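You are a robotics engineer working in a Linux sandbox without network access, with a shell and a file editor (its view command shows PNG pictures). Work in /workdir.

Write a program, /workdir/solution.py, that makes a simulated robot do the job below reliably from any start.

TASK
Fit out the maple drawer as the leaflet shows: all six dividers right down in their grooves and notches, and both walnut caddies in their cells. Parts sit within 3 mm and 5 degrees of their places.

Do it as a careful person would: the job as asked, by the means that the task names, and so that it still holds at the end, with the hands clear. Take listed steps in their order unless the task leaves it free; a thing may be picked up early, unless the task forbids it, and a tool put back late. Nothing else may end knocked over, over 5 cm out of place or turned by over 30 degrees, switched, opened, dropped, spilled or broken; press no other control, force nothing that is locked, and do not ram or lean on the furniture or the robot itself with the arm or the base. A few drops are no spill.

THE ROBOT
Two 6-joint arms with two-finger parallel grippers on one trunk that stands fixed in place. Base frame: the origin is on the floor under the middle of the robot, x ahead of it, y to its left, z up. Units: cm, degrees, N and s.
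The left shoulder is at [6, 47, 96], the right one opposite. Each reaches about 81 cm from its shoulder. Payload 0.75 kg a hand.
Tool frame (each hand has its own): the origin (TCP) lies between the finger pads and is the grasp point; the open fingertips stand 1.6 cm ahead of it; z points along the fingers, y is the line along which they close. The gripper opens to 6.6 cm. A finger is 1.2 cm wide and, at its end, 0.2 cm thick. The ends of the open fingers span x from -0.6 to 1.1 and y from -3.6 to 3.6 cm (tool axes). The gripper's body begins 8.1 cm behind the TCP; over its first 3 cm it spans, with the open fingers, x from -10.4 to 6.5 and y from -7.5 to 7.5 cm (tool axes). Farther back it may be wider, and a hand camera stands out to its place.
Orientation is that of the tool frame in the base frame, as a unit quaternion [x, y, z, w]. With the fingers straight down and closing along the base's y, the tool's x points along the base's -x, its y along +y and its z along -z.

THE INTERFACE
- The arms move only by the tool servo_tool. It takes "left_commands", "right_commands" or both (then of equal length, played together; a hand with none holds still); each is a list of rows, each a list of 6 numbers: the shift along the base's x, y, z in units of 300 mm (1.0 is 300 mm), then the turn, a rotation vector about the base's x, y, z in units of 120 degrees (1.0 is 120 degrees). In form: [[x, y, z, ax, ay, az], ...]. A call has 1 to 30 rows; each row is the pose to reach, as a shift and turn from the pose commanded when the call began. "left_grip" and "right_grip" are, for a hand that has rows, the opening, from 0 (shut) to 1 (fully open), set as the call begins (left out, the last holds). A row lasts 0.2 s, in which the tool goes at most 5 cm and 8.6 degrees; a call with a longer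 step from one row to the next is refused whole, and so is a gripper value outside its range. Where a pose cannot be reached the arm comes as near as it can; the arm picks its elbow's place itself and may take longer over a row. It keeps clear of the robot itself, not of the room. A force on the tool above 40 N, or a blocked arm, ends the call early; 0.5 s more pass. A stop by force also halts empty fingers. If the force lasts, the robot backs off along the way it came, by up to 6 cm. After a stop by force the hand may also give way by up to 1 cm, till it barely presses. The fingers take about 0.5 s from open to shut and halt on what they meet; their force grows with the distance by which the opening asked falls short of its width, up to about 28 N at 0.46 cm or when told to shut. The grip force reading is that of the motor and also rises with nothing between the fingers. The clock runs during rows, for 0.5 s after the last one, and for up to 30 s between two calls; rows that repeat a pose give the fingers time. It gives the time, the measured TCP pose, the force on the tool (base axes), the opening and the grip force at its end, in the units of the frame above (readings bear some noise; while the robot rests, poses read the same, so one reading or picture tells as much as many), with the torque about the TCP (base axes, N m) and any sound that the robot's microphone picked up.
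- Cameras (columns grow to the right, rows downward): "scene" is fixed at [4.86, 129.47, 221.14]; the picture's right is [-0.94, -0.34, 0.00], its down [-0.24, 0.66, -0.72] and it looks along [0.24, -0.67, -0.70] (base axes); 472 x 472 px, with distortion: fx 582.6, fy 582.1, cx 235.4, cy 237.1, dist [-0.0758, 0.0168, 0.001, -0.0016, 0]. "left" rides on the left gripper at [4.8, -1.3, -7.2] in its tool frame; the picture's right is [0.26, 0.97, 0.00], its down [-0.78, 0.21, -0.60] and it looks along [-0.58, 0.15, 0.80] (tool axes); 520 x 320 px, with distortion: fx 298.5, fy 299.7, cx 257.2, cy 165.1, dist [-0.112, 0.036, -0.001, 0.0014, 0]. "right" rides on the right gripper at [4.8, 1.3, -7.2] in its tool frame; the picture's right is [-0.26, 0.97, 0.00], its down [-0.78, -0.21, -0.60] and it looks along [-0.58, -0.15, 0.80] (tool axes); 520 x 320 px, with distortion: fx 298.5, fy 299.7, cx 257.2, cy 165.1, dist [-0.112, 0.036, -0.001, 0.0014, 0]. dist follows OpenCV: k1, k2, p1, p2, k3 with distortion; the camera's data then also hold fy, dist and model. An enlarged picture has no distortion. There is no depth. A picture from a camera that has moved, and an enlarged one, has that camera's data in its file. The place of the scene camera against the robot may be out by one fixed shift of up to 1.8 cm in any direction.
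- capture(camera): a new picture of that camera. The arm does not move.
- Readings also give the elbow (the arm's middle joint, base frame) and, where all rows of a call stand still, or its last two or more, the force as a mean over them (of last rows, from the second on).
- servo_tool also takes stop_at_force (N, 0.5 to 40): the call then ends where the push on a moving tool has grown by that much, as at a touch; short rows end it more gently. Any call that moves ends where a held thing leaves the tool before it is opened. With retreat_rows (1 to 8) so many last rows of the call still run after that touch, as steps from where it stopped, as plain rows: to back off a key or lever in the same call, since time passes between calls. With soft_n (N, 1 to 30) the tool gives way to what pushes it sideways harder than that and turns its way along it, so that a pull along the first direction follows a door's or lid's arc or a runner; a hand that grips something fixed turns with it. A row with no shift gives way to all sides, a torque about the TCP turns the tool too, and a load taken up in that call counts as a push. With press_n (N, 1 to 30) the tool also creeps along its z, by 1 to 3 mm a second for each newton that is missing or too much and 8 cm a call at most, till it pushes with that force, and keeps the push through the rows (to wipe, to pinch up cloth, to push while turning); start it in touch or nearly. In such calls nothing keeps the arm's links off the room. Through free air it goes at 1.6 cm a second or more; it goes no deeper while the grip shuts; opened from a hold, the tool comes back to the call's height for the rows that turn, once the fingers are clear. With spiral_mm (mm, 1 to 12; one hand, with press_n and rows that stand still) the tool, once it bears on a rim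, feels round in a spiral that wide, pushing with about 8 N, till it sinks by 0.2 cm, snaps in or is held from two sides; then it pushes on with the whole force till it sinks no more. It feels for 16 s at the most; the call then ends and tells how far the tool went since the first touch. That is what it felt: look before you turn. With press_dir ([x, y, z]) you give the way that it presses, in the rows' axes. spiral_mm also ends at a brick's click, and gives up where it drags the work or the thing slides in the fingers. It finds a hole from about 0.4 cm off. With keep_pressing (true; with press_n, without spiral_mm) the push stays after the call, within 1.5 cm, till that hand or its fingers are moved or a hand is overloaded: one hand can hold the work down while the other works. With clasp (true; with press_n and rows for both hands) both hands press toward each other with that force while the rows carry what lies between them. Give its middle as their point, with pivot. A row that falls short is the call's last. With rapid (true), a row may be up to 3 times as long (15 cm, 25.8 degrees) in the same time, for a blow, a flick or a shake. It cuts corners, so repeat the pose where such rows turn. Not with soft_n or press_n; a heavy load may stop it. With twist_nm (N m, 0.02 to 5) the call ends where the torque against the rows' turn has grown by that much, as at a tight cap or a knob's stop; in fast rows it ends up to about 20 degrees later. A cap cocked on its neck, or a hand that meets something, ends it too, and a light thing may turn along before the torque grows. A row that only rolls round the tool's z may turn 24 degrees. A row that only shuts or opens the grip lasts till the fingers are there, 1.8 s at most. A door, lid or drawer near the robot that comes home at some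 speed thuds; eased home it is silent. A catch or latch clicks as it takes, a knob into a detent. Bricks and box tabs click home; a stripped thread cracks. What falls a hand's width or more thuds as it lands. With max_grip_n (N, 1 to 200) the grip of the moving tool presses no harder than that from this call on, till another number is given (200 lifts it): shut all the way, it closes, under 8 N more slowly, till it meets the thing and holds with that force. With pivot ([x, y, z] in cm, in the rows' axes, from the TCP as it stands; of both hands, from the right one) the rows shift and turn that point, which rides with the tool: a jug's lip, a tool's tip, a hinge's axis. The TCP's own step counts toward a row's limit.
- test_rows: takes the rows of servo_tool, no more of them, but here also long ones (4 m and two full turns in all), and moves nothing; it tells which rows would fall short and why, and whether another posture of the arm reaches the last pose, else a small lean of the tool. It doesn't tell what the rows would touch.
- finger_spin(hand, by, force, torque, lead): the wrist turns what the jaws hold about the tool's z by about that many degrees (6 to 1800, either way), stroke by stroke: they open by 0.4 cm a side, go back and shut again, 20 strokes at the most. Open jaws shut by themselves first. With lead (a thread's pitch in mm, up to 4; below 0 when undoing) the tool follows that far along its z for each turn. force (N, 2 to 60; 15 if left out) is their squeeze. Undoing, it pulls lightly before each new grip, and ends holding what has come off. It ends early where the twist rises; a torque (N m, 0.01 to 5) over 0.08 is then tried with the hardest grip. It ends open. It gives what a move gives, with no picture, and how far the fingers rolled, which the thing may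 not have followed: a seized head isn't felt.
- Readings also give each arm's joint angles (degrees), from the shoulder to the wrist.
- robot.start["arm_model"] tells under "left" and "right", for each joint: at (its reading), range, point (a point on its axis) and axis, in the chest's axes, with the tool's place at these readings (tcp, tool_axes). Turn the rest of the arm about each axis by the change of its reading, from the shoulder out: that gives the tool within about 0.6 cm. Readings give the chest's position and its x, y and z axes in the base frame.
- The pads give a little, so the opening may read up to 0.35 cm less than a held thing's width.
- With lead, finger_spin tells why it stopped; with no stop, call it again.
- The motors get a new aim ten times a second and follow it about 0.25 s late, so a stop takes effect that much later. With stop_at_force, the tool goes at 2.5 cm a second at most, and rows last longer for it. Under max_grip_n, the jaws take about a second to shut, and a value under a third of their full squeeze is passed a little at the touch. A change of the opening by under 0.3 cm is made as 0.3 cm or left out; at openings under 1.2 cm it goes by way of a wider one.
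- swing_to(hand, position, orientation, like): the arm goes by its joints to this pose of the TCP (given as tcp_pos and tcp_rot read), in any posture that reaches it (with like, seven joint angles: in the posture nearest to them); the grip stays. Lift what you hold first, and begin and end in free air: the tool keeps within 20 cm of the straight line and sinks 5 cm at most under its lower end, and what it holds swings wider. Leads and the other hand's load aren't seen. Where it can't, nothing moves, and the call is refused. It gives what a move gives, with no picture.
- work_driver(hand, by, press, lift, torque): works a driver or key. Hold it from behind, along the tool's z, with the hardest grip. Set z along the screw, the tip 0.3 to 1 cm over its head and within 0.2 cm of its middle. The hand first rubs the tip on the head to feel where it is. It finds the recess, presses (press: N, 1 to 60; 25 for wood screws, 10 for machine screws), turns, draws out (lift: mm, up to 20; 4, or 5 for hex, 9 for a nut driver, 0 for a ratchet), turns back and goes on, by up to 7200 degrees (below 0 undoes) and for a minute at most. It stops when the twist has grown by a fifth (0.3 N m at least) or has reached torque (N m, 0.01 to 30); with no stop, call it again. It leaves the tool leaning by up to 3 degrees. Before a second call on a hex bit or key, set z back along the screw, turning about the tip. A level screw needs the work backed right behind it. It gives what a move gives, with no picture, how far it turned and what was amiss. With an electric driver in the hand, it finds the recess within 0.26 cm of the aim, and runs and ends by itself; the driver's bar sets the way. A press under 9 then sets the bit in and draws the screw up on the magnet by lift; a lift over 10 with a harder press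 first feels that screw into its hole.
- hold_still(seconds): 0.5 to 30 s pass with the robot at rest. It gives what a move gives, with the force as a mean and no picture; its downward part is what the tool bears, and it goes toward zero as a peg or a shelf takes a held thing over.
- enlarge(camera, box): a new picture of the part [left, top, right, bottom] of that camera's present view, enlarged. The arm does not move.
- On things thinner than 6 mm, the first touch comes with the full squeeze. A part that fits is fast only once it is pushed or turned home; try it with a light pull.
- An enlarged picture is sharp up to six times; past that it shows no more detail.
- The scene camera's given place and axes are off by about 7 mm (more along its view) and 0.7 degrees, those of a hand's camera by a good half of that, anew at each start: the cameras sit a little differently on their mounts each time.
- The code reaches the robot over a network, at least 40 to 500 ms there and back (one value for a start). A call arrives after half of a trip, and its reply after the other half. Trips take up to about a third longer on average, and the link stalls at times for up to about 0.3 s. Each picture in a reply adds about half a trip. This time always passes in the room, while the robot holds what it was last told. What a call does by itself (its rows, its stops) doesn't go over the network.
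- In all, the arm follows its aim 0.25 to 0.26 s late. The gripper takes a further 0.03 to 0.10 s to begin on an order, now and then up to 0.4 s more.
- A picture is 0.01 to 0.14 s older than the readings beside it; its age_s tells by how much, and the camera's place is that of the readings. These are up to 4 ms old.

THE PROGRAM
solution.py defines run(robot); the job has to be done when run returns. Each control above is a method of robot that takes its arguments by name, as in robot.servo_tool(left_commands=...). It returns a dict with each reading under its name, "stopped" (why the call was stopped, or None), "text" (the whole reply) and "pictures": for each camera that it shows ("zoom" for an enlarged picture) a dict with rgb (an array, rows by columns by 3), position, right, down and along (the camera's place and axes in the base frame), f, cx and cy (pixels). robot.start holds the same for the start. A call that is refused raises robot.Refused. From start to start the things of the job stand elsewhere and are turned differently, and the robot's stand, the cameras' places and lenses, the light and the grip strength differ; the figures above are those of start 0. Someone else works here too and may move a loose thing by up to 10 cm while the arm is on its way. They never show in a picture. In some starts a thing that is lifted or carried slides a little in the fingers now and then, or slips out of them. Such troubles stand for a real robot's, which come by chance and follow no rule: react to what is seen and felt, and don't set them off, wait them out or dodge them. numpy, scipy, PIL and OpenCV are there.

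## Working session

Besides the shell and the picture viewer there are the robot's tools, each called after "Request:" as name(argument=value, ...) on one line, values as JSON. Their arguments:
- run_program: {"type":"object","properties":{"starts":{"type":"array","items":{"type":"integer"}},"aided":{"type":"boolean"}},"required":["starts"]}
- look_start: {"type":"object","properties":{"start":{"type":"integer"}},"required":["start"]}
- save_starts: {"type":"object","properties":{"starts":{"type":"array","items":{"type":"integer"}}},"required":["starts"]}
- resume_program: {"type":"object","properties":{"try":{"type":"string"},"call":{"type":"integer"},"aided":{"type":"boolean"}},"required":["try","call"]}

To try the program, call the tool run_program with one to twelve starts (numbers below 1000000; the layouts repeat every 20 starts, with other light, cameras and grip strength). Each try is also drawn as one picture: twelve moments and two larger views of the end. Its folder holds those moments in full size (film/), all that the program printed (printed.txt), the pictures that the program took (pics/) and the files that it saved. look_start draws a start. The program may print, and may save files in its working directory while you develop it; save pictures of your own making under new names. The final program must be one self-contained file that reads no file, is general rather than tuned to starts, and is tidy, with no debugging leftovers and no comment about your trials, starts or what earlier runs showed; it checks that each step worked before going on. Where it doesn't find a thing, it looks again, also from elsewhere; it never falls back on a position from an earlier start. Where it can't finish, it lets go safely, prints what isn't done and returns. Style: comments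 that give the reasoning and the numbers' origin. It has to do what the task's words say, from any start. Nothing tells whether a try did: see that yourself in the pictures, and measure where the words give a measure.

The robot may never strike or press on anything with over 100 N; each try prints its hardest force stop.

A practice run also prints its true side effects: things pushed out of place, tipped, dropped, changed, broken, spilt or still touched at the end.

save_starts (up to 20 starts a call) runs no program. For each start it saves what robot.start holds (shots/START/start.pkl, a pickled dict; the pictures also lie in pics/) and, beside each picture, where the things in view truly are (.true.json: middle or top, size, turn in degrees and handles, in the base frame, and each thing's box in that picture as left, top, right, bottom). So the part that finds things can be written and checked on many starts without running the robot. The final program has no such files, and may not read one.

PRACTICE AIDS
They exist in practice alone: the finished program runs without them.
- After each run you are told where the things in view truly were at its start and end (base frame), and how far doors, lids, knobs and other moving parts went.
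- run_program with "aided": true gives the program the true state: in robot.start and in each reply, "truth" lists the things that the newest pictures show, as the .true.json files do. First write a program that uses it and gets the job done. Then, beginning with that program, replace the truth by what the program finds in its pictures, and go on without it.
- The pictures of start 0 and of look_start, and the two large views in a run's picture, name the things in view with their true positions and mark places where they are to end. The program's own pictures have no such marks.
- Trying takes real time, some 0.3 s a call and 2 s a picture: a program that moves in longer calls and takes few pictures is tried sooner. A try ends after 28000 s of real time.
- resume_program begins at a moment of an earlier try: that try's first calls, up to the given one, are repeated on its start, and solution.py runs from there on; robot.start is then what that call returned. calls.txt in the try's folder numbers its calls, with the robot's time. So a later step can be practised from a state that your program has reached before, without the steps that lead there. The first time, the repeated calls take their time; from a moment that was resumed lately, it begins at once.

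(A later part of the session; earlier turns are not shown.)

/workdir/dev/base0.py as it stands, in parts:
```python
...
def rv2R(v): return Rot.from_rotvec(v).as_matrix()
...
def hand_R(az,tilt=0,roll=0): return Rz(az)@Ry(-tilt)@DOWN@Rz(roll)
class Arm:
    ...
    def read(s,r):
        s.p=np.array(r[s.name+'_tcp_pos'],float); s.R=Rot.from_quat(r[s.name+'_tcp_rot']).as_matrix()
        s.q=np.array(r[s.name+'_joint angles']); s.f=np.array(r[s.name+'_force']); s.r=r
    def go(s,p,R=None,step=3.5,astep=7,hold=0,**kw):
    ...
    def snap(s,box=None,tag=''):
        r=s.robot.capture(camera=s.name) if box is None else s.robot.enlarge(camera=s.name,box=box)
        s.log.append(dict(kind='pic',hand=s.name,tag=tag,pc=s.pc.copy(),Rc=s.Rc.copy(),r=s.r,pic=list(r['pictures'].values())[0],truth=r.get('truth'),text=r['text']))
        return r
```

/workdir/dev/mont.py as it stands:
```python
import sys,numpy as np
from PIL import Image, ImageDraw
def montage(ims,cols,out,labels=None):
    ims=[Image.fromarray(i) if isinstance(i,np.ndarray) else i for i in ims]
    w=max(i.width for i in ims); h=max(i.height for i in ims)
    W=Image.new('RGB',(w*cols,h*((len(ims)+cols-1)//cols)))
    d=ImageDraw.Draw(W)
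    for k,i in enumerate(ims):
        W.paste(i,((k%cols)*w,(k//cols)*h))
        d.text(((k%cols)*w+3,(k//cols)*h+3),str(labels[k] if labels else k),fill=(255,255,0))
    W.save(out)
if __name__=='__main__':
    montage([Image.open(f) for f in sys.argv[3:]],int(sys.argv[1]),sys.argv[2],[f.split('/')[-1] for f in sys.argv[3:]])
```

View /workdir/pics/a.png

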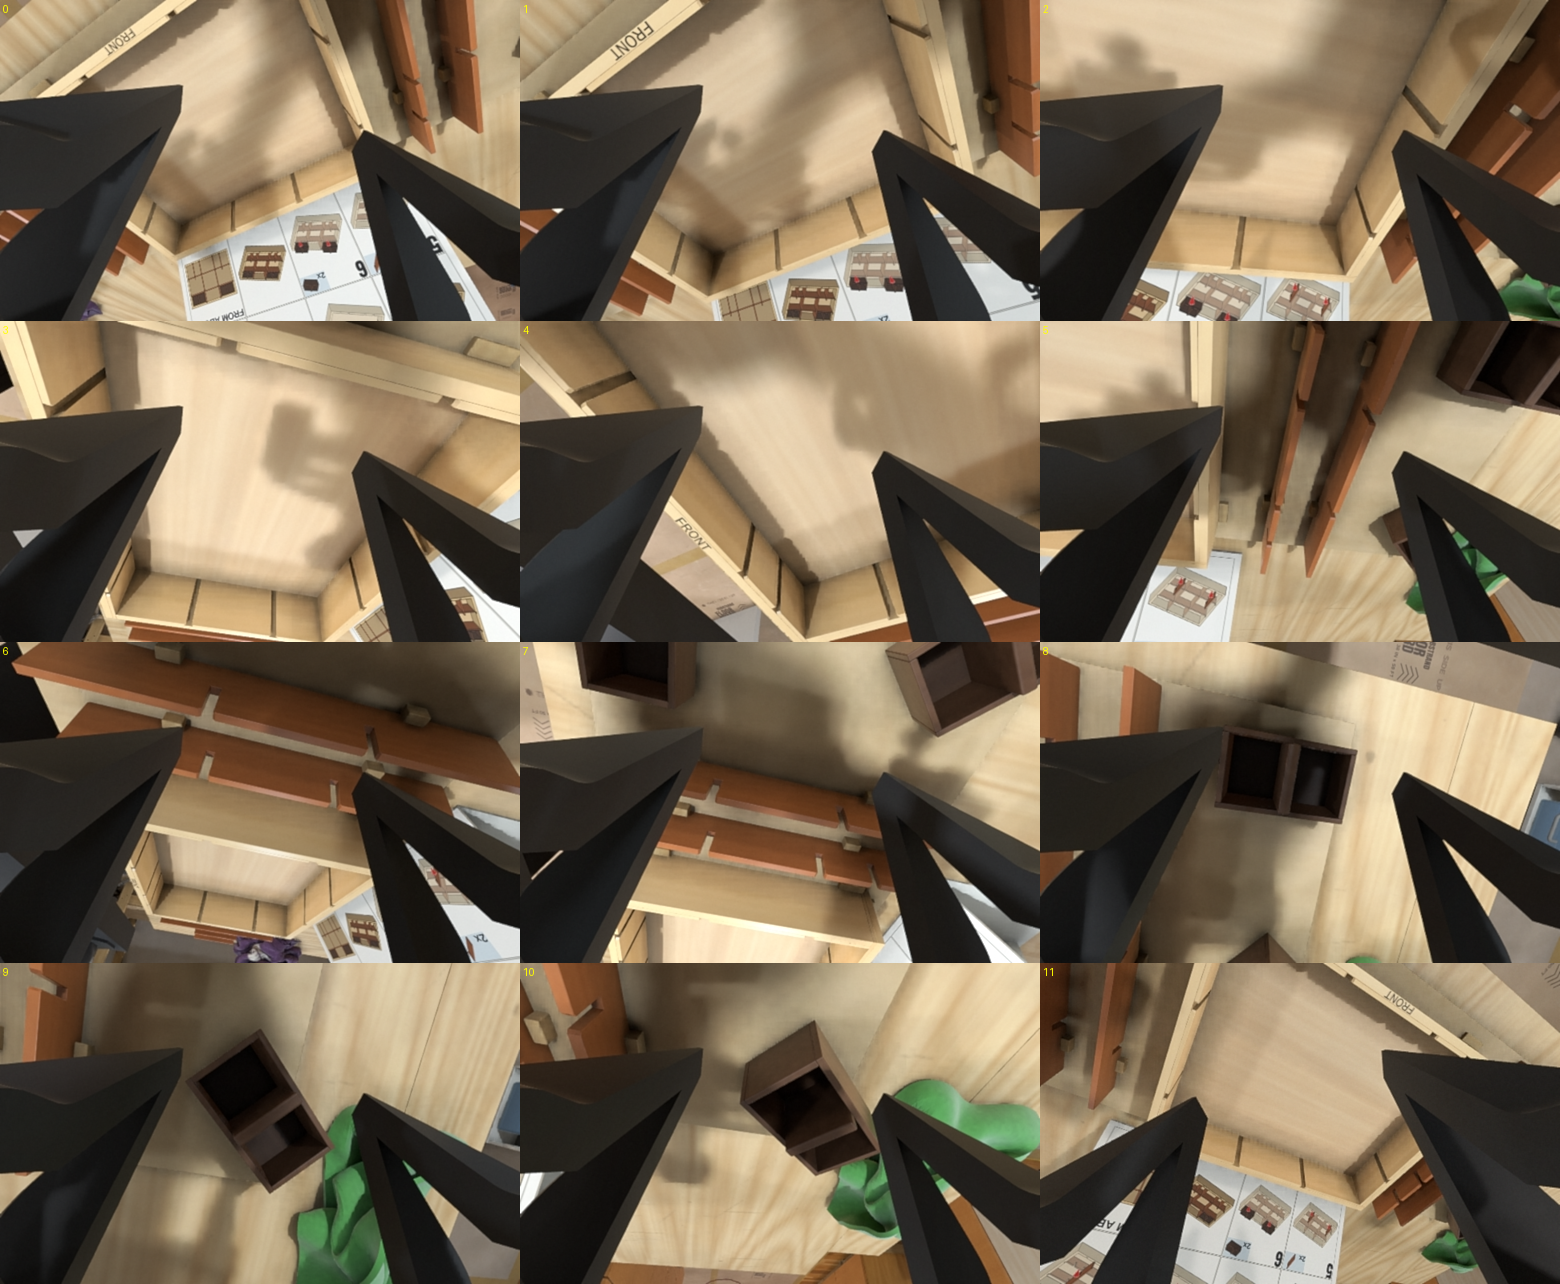

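View /workdir/pics/b.png

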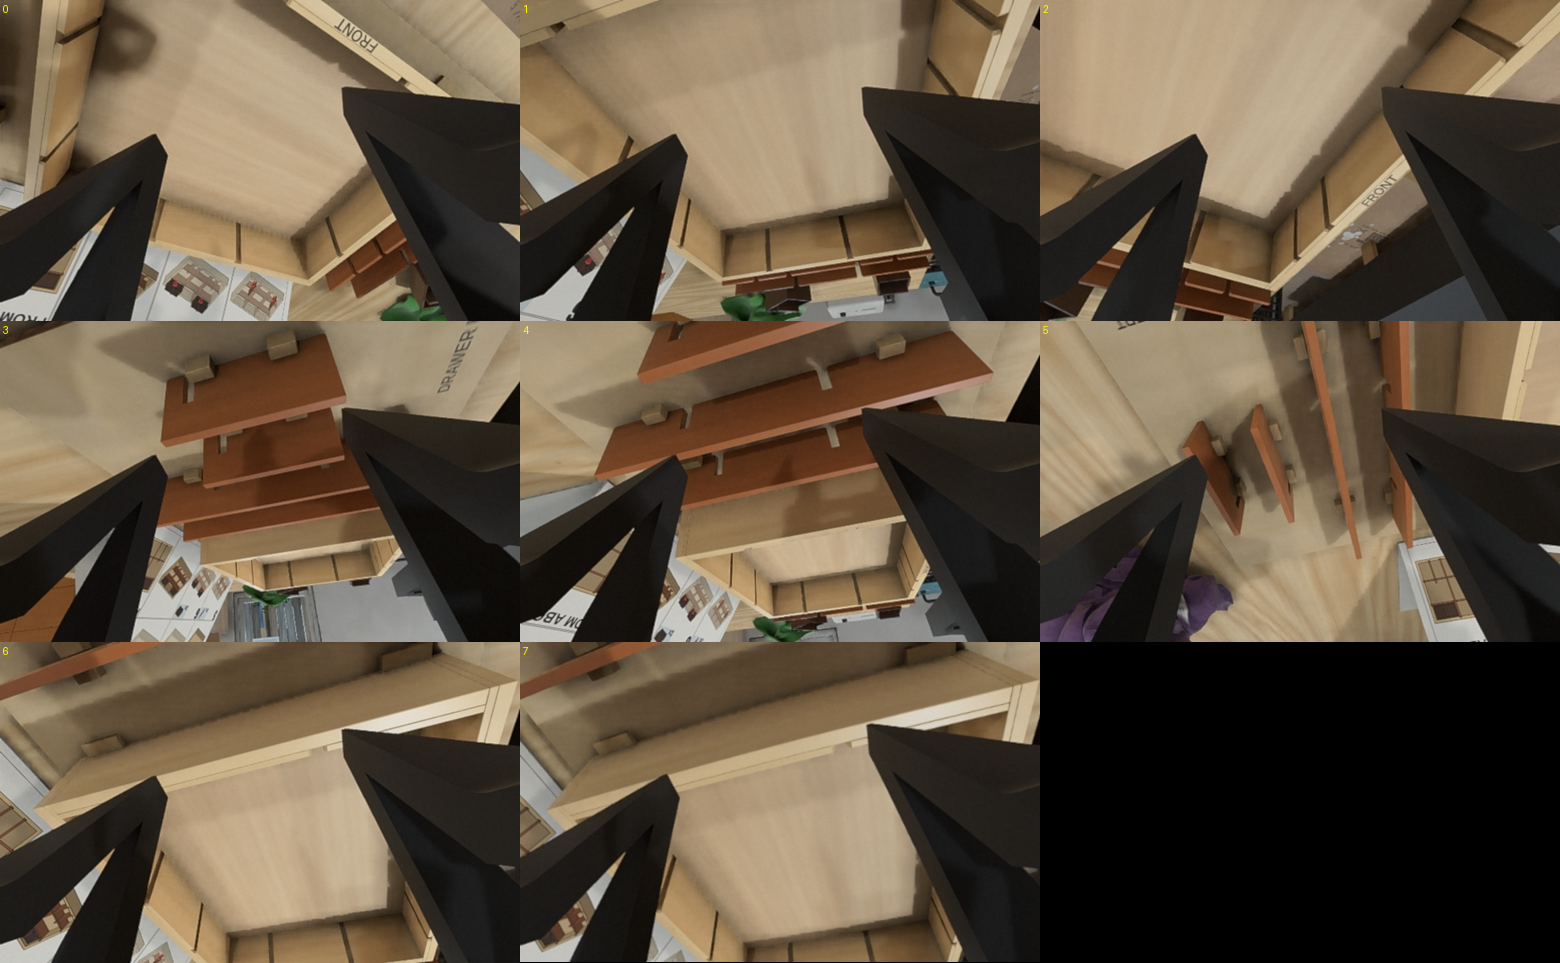

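```bash
cd /workdir/dev; cat > crop.py <<'E'
import sys,numpy as np,cv2
from PIL import Image
def crop(im,box,sc,grid=20):
    l,t,r,b=box
    c=cv2.resize(im[t:b,l:r],None,fx=sc,fy=sc,interpolation=cv2.INTER_CUBIC).copy()
    for x in range((l//grid+1)*grid,r,grid):
        X=int((x-l+.5)*sc); cv2.line(c,(X,0),(X,8),(0,0,255)); cv2.putText(c,str(x),(X-10,20),0,.35,(0,0,255))
    for y in range((t//grid+1)*grid,b,grid):
        Y=int((y-t+.5)*sc); cv2.line(c,(0,Y),(8,Y),(0,0,255)); cv2.putText(c,str(y),(10,Y+3),0,.35,(0,0,255))
    return c
if __name__=='__main__':
    im=np.array(Image.open(sys.argv[1]).convert('RGB'))
    box=list(map(int,sys.argv[3:7])) if len(sys.argv)>3 else [0,0,im.shape[1],im.shape[0]]
    Image.fromarray(crop(im,box,float(sys.argv[2]))).save('/workdir/pics/c.png')
E
python3 crop.py ../runs/003_start0/pics/006_zoom.png 2.5; cat ../runs/003_start0/pics/00[678]_zoom.json
```

```text
{"position": [4.86, 129.47, 221.14], "right": [-0.9417, -0.3364, 0.0], "down": [-0.2351, 0.6581, -0.7153], "along": [0.2407, -0.6736, -0.6988], "f": 2285.3, "cx": 256.9, "cy": 146.0, "age_s": 0.028}{"position": [4.86, 129.47, 221.14], "right": [-0.9417, -0.3364, 0.0], "down": [-0.2351, 0.6581, -0.7153], "along": [0.2407, -0.6736, -0.6988], "f": 2280.6, "cx": 374.9, "cy": -90.0, "age_s": 0.019}{"position": [4.86, 129.47, 221.14], "right": [-0.9417, -0.3364, 0.0], "down": [-0.2351, 0.6581, -0.7153], "along": [0.2407, -0.6736, -0.6988], "f": 3047.0, "cx": 132.9, "cy": 430.6, "age_s": 0.043}
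```

View /workdir/pics/c.png

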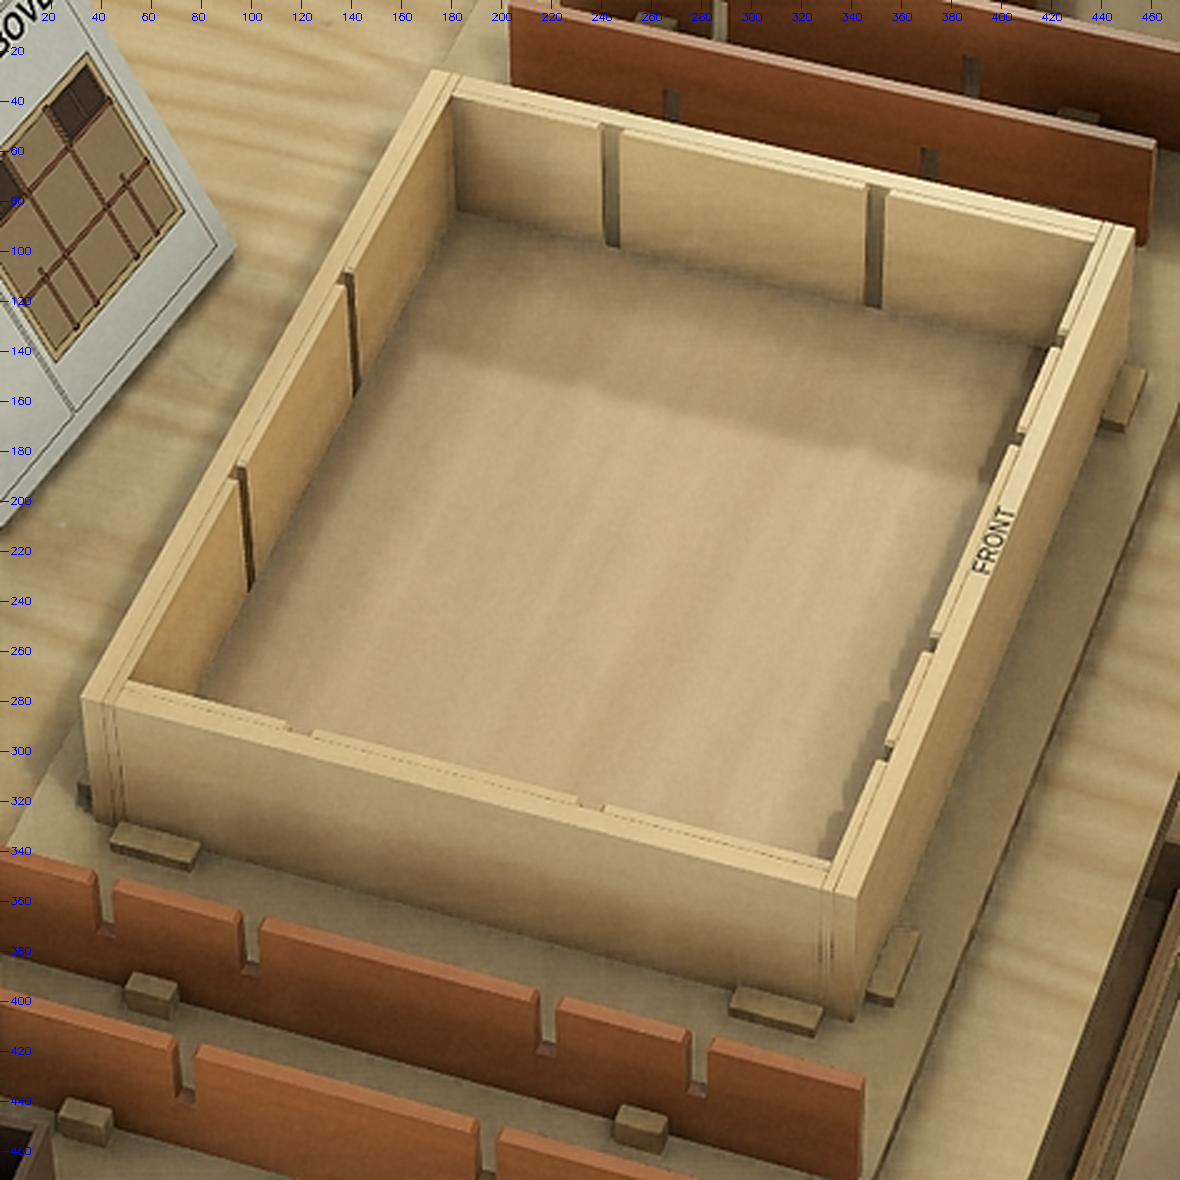

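```bash
cd /workdir/dev; cat > m1.py <<'E'
import numpy as np,json
from scipy.optimize import least_squares
from base0 import *
def load(f):
    j=json.load(open(f)); return j
j=load('../runs/003_start0/pics/006_zoom.json')
R0=np.array([j['right'],j['down'],j['along']]).T; p0=np.array(j['position'])
def proj(P,x,j):
    R=rv2R(x[3:])@R0; c=(np.array(P)-p0-x[:3])@R
    return c[...,:2]/c[...,2:]*j['f']+[j['cx'],j['cy']]
P=np.array([[65,-18,81.6],[38,-18,81.6],[65,15,81.6],[38,15,81.6],[38,15,75.2],[35.85,21.3,80.2]])
U=np.array([[432,69],[1134,228],[80,695],[858,896],[854,1021],[862,1091]])/2.5-.5
s=least_squares(lambda x:np.r_[(proj(P,x,j)-U).ravel(),x[:3]*.2],np.zeros(6)); x=s.x; print(x,s.fun.round(2))
def un(u,ax,val,j=j,sc=2.5):
    u=np.array(u)/sc-.5
    d=rv2R(x[3:])@R0@np.array([(u[0]-j['cx'])/j['f'],(u[1]-j['cy'])/j['f'],1]); o=p0+x[:3]
    return (o+d*(val-o[ax])/d[ax]-[51.5,-1.5,75.2]).round(2)
if __name__=='__main__':
  for n,u in dict(innerBR=(452,95),innerFR=(1093,240),innerBL=(127,680),innerFL=(830,861),gR1a=(602,127),gR1b=(620,131),gR2a=(866,187),gR2b=(886,192),gL1a=(287,721),gL1b=(314,730),gL2a=(577,796),gL2b=(604,805),gB1a=(354,270),gB1b=(345,286),gB2a=(246,463),gB2b=(237,480),gF1=(1059,331),gF1b=(1050,347),gF2=(1017,431),gF2b=(1008,446),gF3=(931,635),gF3b=(923,652),gF4=(886,743),gF4b=(876,760)).items(): print(n,un(u,2,81.6))
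  print('floor',un((455,209),1,-16.8),un((612,247),1,-16.8),un((873,309),1,-16.8))
  for u in [(96,880),(114,888),(243,920),(261,927),(536,999),(557,1006),(689,1041),(709,1047),(104,936),(252,976),(546,1056),(697,1097)]: print('four',un(u,1,21.3))
  for u in [(174,1048),(195,1055),(476,1131),(497,1139),(185,1103)]: print('two',un(u,1,26.8))
  for u in [(664,88),(681,92),(921,147),(939,152),(509,4),(1155,149)]: print('cross',un(u,1,-23.7))
  for u in [(111,840),(192,862),(199,848),(122,822),(729,1003),(818,1025),(823,1008),(736,986),(867,992),(893,997),(920,932),(1102,420),(1126,425),(1147,369)]: print('cleat',un(u,2,75.8))
  for u in [(125,985),(170,996),(178,982),(133,971),(616,1119),(661,1132),(668,1117),(621,1104)]: print('block',un(u,2,76.4))
E
python3 m1.py; python3 mont.py 2 ../pics/a.png ../runs/003_start0/pics/00[78]_zoom.png; python3 crop.py ../pics/a.png 2
```

```text
[ 0.07034084 -0.65346058  1.11630431  0.00663195 -0.00461211 -0.01016499] [-0.41 -0.3   0.35  0.07  0.35  0.19 -0.11  0.28 -0.05  0.73 -0.14 -0.97
  0.01 -0.13  0.22]
innerBR [ 12.26 -15.37   6.4 ]
innerFR [-12.23 -15.43   6.4 ]
innerBL [12.33 15.36  6.4 ]
innerFL [-12.19  15.36   6.4 ]
gR1a [  6.44 -15.48   6.4 ]
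gR1b [  5.75 -15.49   6.4 ]
gR2a [ -3.68 -15.49   6.4 ]
gR2b [ -4.45 -15.47   6.4 ]
gL1a [ 6.62 15.35  6.4 ]
gL1b [ 5.63 15.44  6.4 ]
gL2a [-3.54 15.36  6.4 ]
gL2b [-4.5  15.45  6.4 ]
gB1a [12.31 -5.49  6.4 ]
gB1b [12.32 -4.61  6.4 ]
gB2a [12.36  4.71  6.4 ]
gB2b [12.35  5.57  6.4 ]
gF1 [-12.37 -10.54   6.4 ]
gF1b [-12.3   -9.67   6.4 ]
gF2 [-12.38  -5.3    6.4 ]
gF2b [-12.29  -4.5    6.4 ]
gF3 [-12.37   4.84   6.4 ]
gF3b [-12.34   5.67   6.4 ]
gF4 [-12.38   9.93   6.4 ]
gF4b [-12.29  10.75   6.4 ]
floor [ 12.3 -15.3   0.7] [  6.06 -15.3    0.63] [ -4.14 -15.3    0.57]
four [10.39 22.8   5.21]
four [ 9.77 22.8   5.04]
four [ 5.26 22.8   5.17]
four [ 4.64 22.8   5.06]
four [-4.78 22.8   5.13]
four [-5.48 22.8   5.06]
four [-9.92 22.8   5.07]
four [-10.58  22.8    5.04]
four [10.33 22.8   2.4 ]
four [ 5.11 22.8   2.39]
four [-5.06 22.8   2.35]
four [-10.18  22.8    2.34]
two [ 5.4  28.3   5.07]
two [ 4.69 28.3   5.01]
two [-4.77 28.3   5.05]
two [-5.47 28.3   4.94]
two [ 5.21 28.3   2.35]
cross [  6.36 -22.2    2.64]
cross [  5.68 -22.2    2.63]
cross [ -3.81 -22.2    2.59]
cross [ -4.52 -22.2    2.54]
cross [ 12.55 -22.2    5.13]
cross [-12.73 -22.2    5.1 ]
cleat [12.45 17.52  0.6 ]
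cleat [ 9.5  17.54  0.6 ]
cleat [ 9.51 16.9   0.6 ]
cleat [12.41 16.66  0.6 ]
cleat [-9.49 17.49  0.6 ]
cleat [-12.54  17.43   0.6 ]
cleat [-12.48  16.7    0.6 ]
cleat [-9.49 16.74  0.6 ]
cleat [-13.64  15.59   0.6 ]
cleat [-14.51  15.52   0.6 ]
cleat [-14.54  12.59   0.6 ]
cleat [-13.72 -12.42   0.6 ]
cleat [-14.6  -12.45   0.6 ]
cleat [-14.55 -15.47   0.6 ]
block [ 9.34 23.61  1.2 ]
block [ 7.77 23.56  1.2 ]
block [ 7.74 22.93  1.2 ]
block [ 9.32 22.98  1.2 ]
block [-7.72 23.63  1.2 ]
block [-9.26 23.66  1.2 ]
block [-9.28 23.02  1.2 ]
block [-7.67 23.01  1.2 ]
```

View /workdir/pics/c.png

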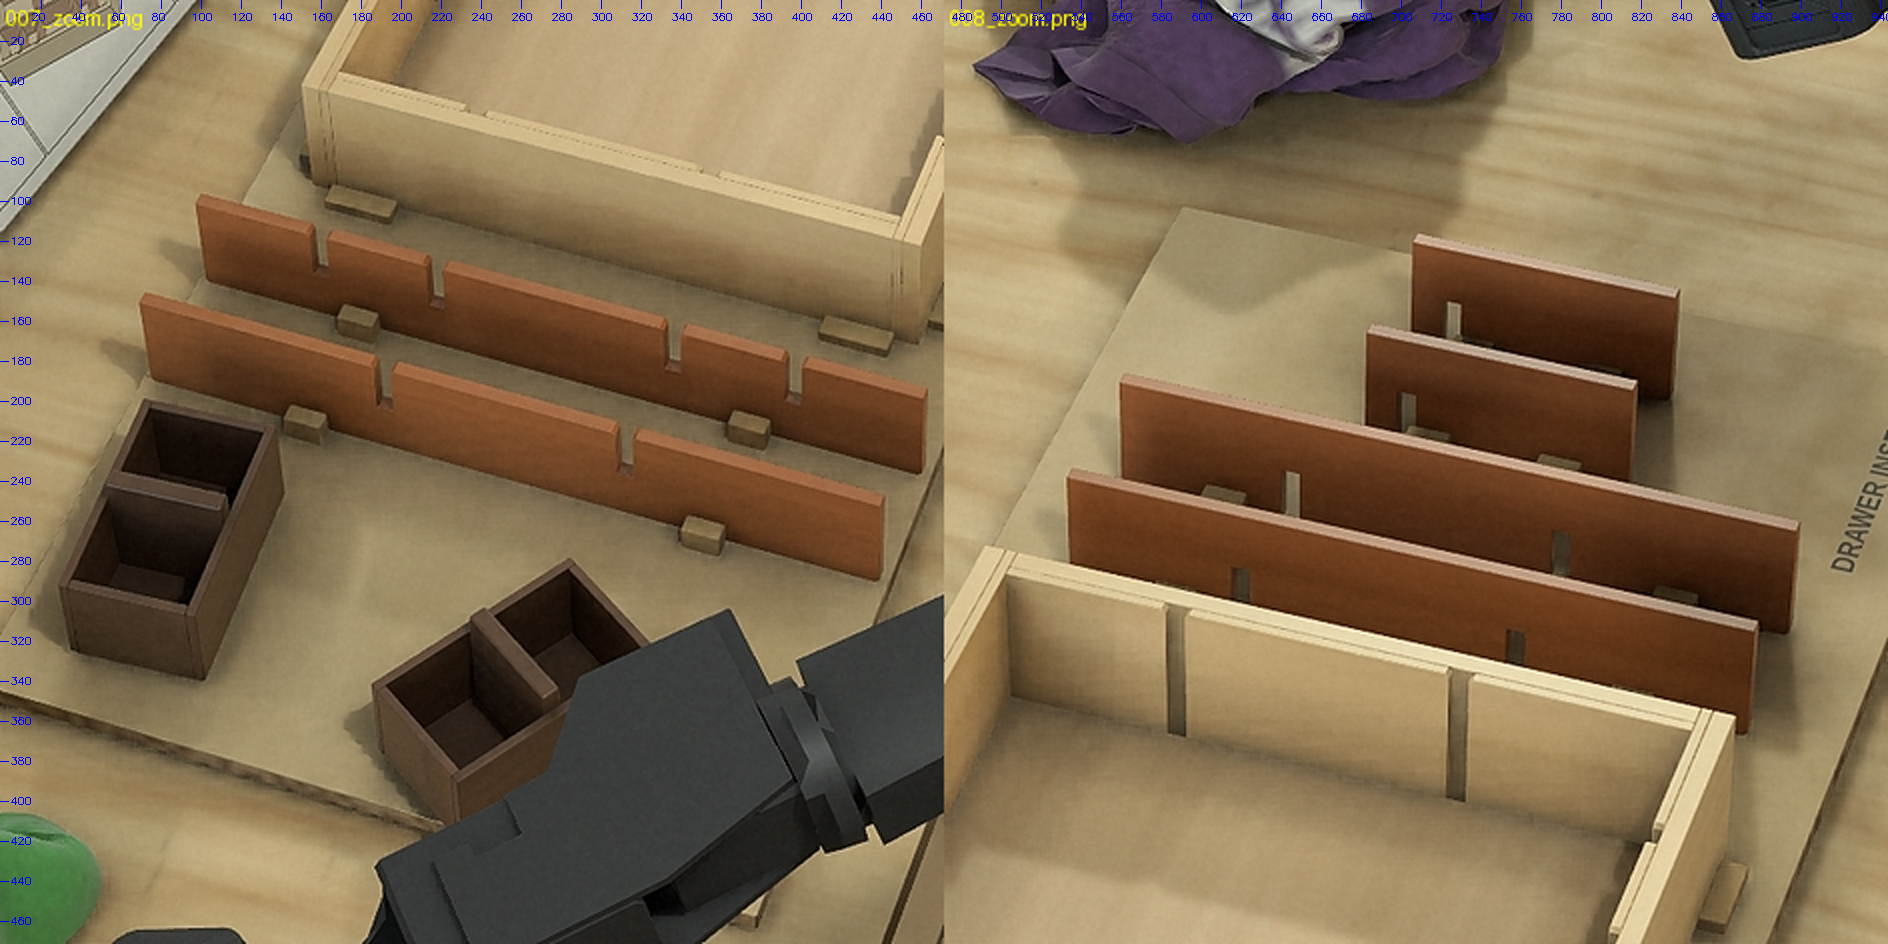

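```bash
cd /workdir/dev; cat > e2.py <<'E'
def look(A,P,z=4,tag=''):
    r=A.snap([0,0,520,320]); p=r['pictures']['zoom']
    c=np.array([p['right'],p['down'],p['along']])@(np.array(P)-p['position'])
    u=c[:2]/c[2]*292+[257,165]; w,h=260/z,160/z
    u=np.clip(u,[w,h],[520-w,320-h])
    A.snap([int(u[0]-w),int(u[1]-h),int(u[0]+w),int(u[1]+h)],tag)
def sync(A,p,R):
    r=A.robot.swing_to(hand=A.name,position=list(p),orientation=list(Rot.from_matrix(R).as_quat()))
    A.pc,A.Rc=np.array(p,float),R; A.read(r); print(r['text'])
def run(robot):
    log=[]; L=Arm(robot,'left',log); Rr=Arm(robot,'right',log)
    K=np.array([41.5,-1.5,75.2])
    sync(Rr,[30,-35,102],hand_R(0,0))
    sync(L,[33,15,102],hand_R(0,0))
    for P,off,az,ti in [([-4.1,15.5,6.4],[0,0,3],0,-30),([-12.5,5.1,6.4],[0,0,3],-90,-30),([-4.1,15.5,6.0],[0,-3,2.5],60,0),([12.5,10.2-5.1,6.0],[-3,0,2.5],0,0),([-5.1,28,4],[0,3,3.5],-90,0),([-10.8,38.3,4],[0,0,7],0,-30),([-10.8,38.3,4],[0,5,7],-90,-10)]:
        P=K+P
        L.go(L.pc*[1,1,0]+[0,0,90]); L.go((P+off)*[1,1,0]+[0,0,90],hand_R(az,ti)); L.go(P+off,hold=2); look(L,P,3)
    L.go(L.pc*[1,1,0]+[0,0,92]); L.go([42,2,90],hand_R(-90,20),hold=2)
    for ax in range(6):
        for d in [1]*8+[-1]*14+[1]*6:
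            v=np.zeros(6); v[ax]=d
            L.go(L.pc+v[:3]*.15,rv2R(v[3:]*np.radians(.6))@L.Rc)
    L.go([30,40,105],hand_R(0,0))
    for P,off,az,ti in [([3.5,-39,2],[0,-4,6],90,0),([6.1,-28,2],[0,-1.5,6],90,0)]:
        P=K+P
        Rr.go(Rr.pc*[1,1,0]+[0,0,90]); Rr.go((P+off)*[1,1,0]+[0,0,90],hand_R(az,ti)); Rr.go(P+off+[0,0,1.5],hold=2); look(Rr,P,3)
    Rr.go(Rr.pc*[1,1,0]+[0,0,92])
    Rr.go([36,-10,95],hand_R(0,0),right_grip=0,hold=4); Rr.snap([0,0,520,320])
    Rr.go([36,-10,95],hand_R(0,0),right_grip=0.3,hold=4); Rr.snap([0,0,520,320])
    pickle.dump(dict(log=log,start=robot.start),open('log.pkl','wb'))
E
cat base0.py e2.py > ../solution.py
```

```text
(no output)
```

Request:
run_program(starts=[3])

```text
start 3: the program ran to its end; ended at 213 s after 223 calls; force stops 0; side effects: none; picture: runs/005_start3/film.png
truly, at the start (base frame, cm): four-notch divider middle [41.5, 21.0, 77.7], turned 0.0 degrees; long two-notch divider middle [41.5, 26.5, 77.7], turned 0.0 degrees; cross divider middle [41.5, -24.0, 77.7], turned 0.0 degrees; short divider middle [41.5, -35.0, 77.7], turned 0.0 degrees; walnut caddy middle [30.7, 36.8, 78.0], turned -89.0 degrees; cross divider middle [41.5, -29.5, 77.7], turned 0.0 degrees; short divider middle [41.5, -40.5, 77.7], turned 0.0 degrees; walnut caddy middle [51.2, 39.7, 78.0], turned 47.0 degrees; maple drawer middle [41.5, -1.5, 78.4], turned -90.0 degrees; drawer kit board middle [41.5, -1.5, 75.2], turned -90.0 degrees; drawer leaflet middle [70.4, -2.8, 87.3], turned -91.0 degrees
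truly, at the end (base frame, cm): four-notch divider middle [41.5, 21.0, 77.7], turned 0.0 degrees; long two-notch divider middle [41.5, 26.5, 77.7], turned 0.0 degrees; cross divider middle [41.5, -24.0, 77.7], turned 0.0 degrees; short divider middle [41.5, -35.0, 77.7], turned 0.0 degrees; walnut caddy middle [30.7, 36.8, 78.0], turned -89.0 degrees; cross divider middle [41.5, -29.5, 77.7], turned 0.0 degrees; short divider middle [41.5, -40.5, 77.7], turned 0.0 degrees; walnut caddy middle [51.2, 39.7, 78.0], turned 47.0 degrees; maple drawer middle [41.5, -1.5, 78.4], turned -90.0 degrees; drawer kit board middle [41.5, -1.5, 75.2], turned -90.0 degrees; drawer leaflet middle [70.4, -2.8, 87.3], turned -91.0 degrees; polishing cloth middle [59.9, 52.5, 76.6], its own corners [[65.7, 60.1, 74.4], [61.5, 50.5, 74.2], [50.4, 59.9, 74.4], [70.0, 47.7, 75.1]], 21% lying open
time_s: 1.4
left_tcp_pos: [33.41, 11.53, 97.71]
left_tcp_rot: [0.002, 1.0, 0.009, -0.007]
left_force: [0.8, -0.3, 0.0]
left_wrist_torque: [0.0, 0.02, 0.0]
left_opening: 6.6
left_gripper_force: 0.1
left_joint angles: [52.3, 19.5, 0.0, 79.3, 0.0, 82.5, 52.1]
left_elbow: [15.61, 34.6, 122.3]
right_tcp_pos: [29.98, -34.87, 101.59]
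right_tcp_rot: [-0.001, 1.0, -0.005, -0.009]
right_force: [1.8, 1.6, 0.5]
right_wrist_torque: [0.0, 0.03, -0.05]
right_opening: 6.6
right_gripper_force: 0.0
right_joint angles: [26.9, -15.5, 0.0, 115.0, 0.0, 81.7, 26.7]
right_elbow: [3.99, -48.0, 126.51]
chest position: [0.0, 0.0, 96.02]
chest axes: [[1.0, 0.0, 0.0], [0.0, 1.0, 0.0], [0.0, 0.0, 1.0]]
time_s: 2.3
left_tcp_pos: [33.0, 14.75, 100.72]
left_tcp_rot: [-0.001, 1.0, 0.011, -0.009]
left_force: [2.4, -3.4, 0.5]
left_wrist_torque: [0.03, -0.04, 0.0]
left_opening: 6.6
left_gripper_force: 0.0
left_joint angles: [50.1, 13.5, 0.0, 82.4, 0.0, 85.8, 50.1]
left_elbow: [14.2, 37.21, 123.8]
right_tcp_pos: [29.95, -34.89, 101.56]
right_tcp_rot: [-0.001, 1.0, -0.005, -0.01]
right_force: [2.0, 1.9, 1.1]
right_wrist_torque: [-0.03, 0.03, -0.03]
right_opening: 6.6
right_gripper_force: 0.0
right_joint angles: [26.9, -15.5, 0.0, 115.1, 0.0, 81.7, 26.7]
right_elbow: [3.9, -47.99, 126.5]
chest position: [0.0, 0.0, 96.02]
chest axes: [[1.0, 0.0, 0.0], [0.0, 1.0, 0.0], [0.0, 0.0, 1.0]]
```

```bash
cd /workdir/dev; python3 -c "
import pickle
from mont import montage
L=pickle.load(open('../runs/005_start3/log.pkl','rb'))['log']
P=[l for l in L if l['kind']=='pic']
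montage([p['pic']['rgb'] for p in P[1:18:2]]+[p['pic']['rgb'] for p in P[18:]],3,'../pics/a.png')
"
```

```text
(no output)
```

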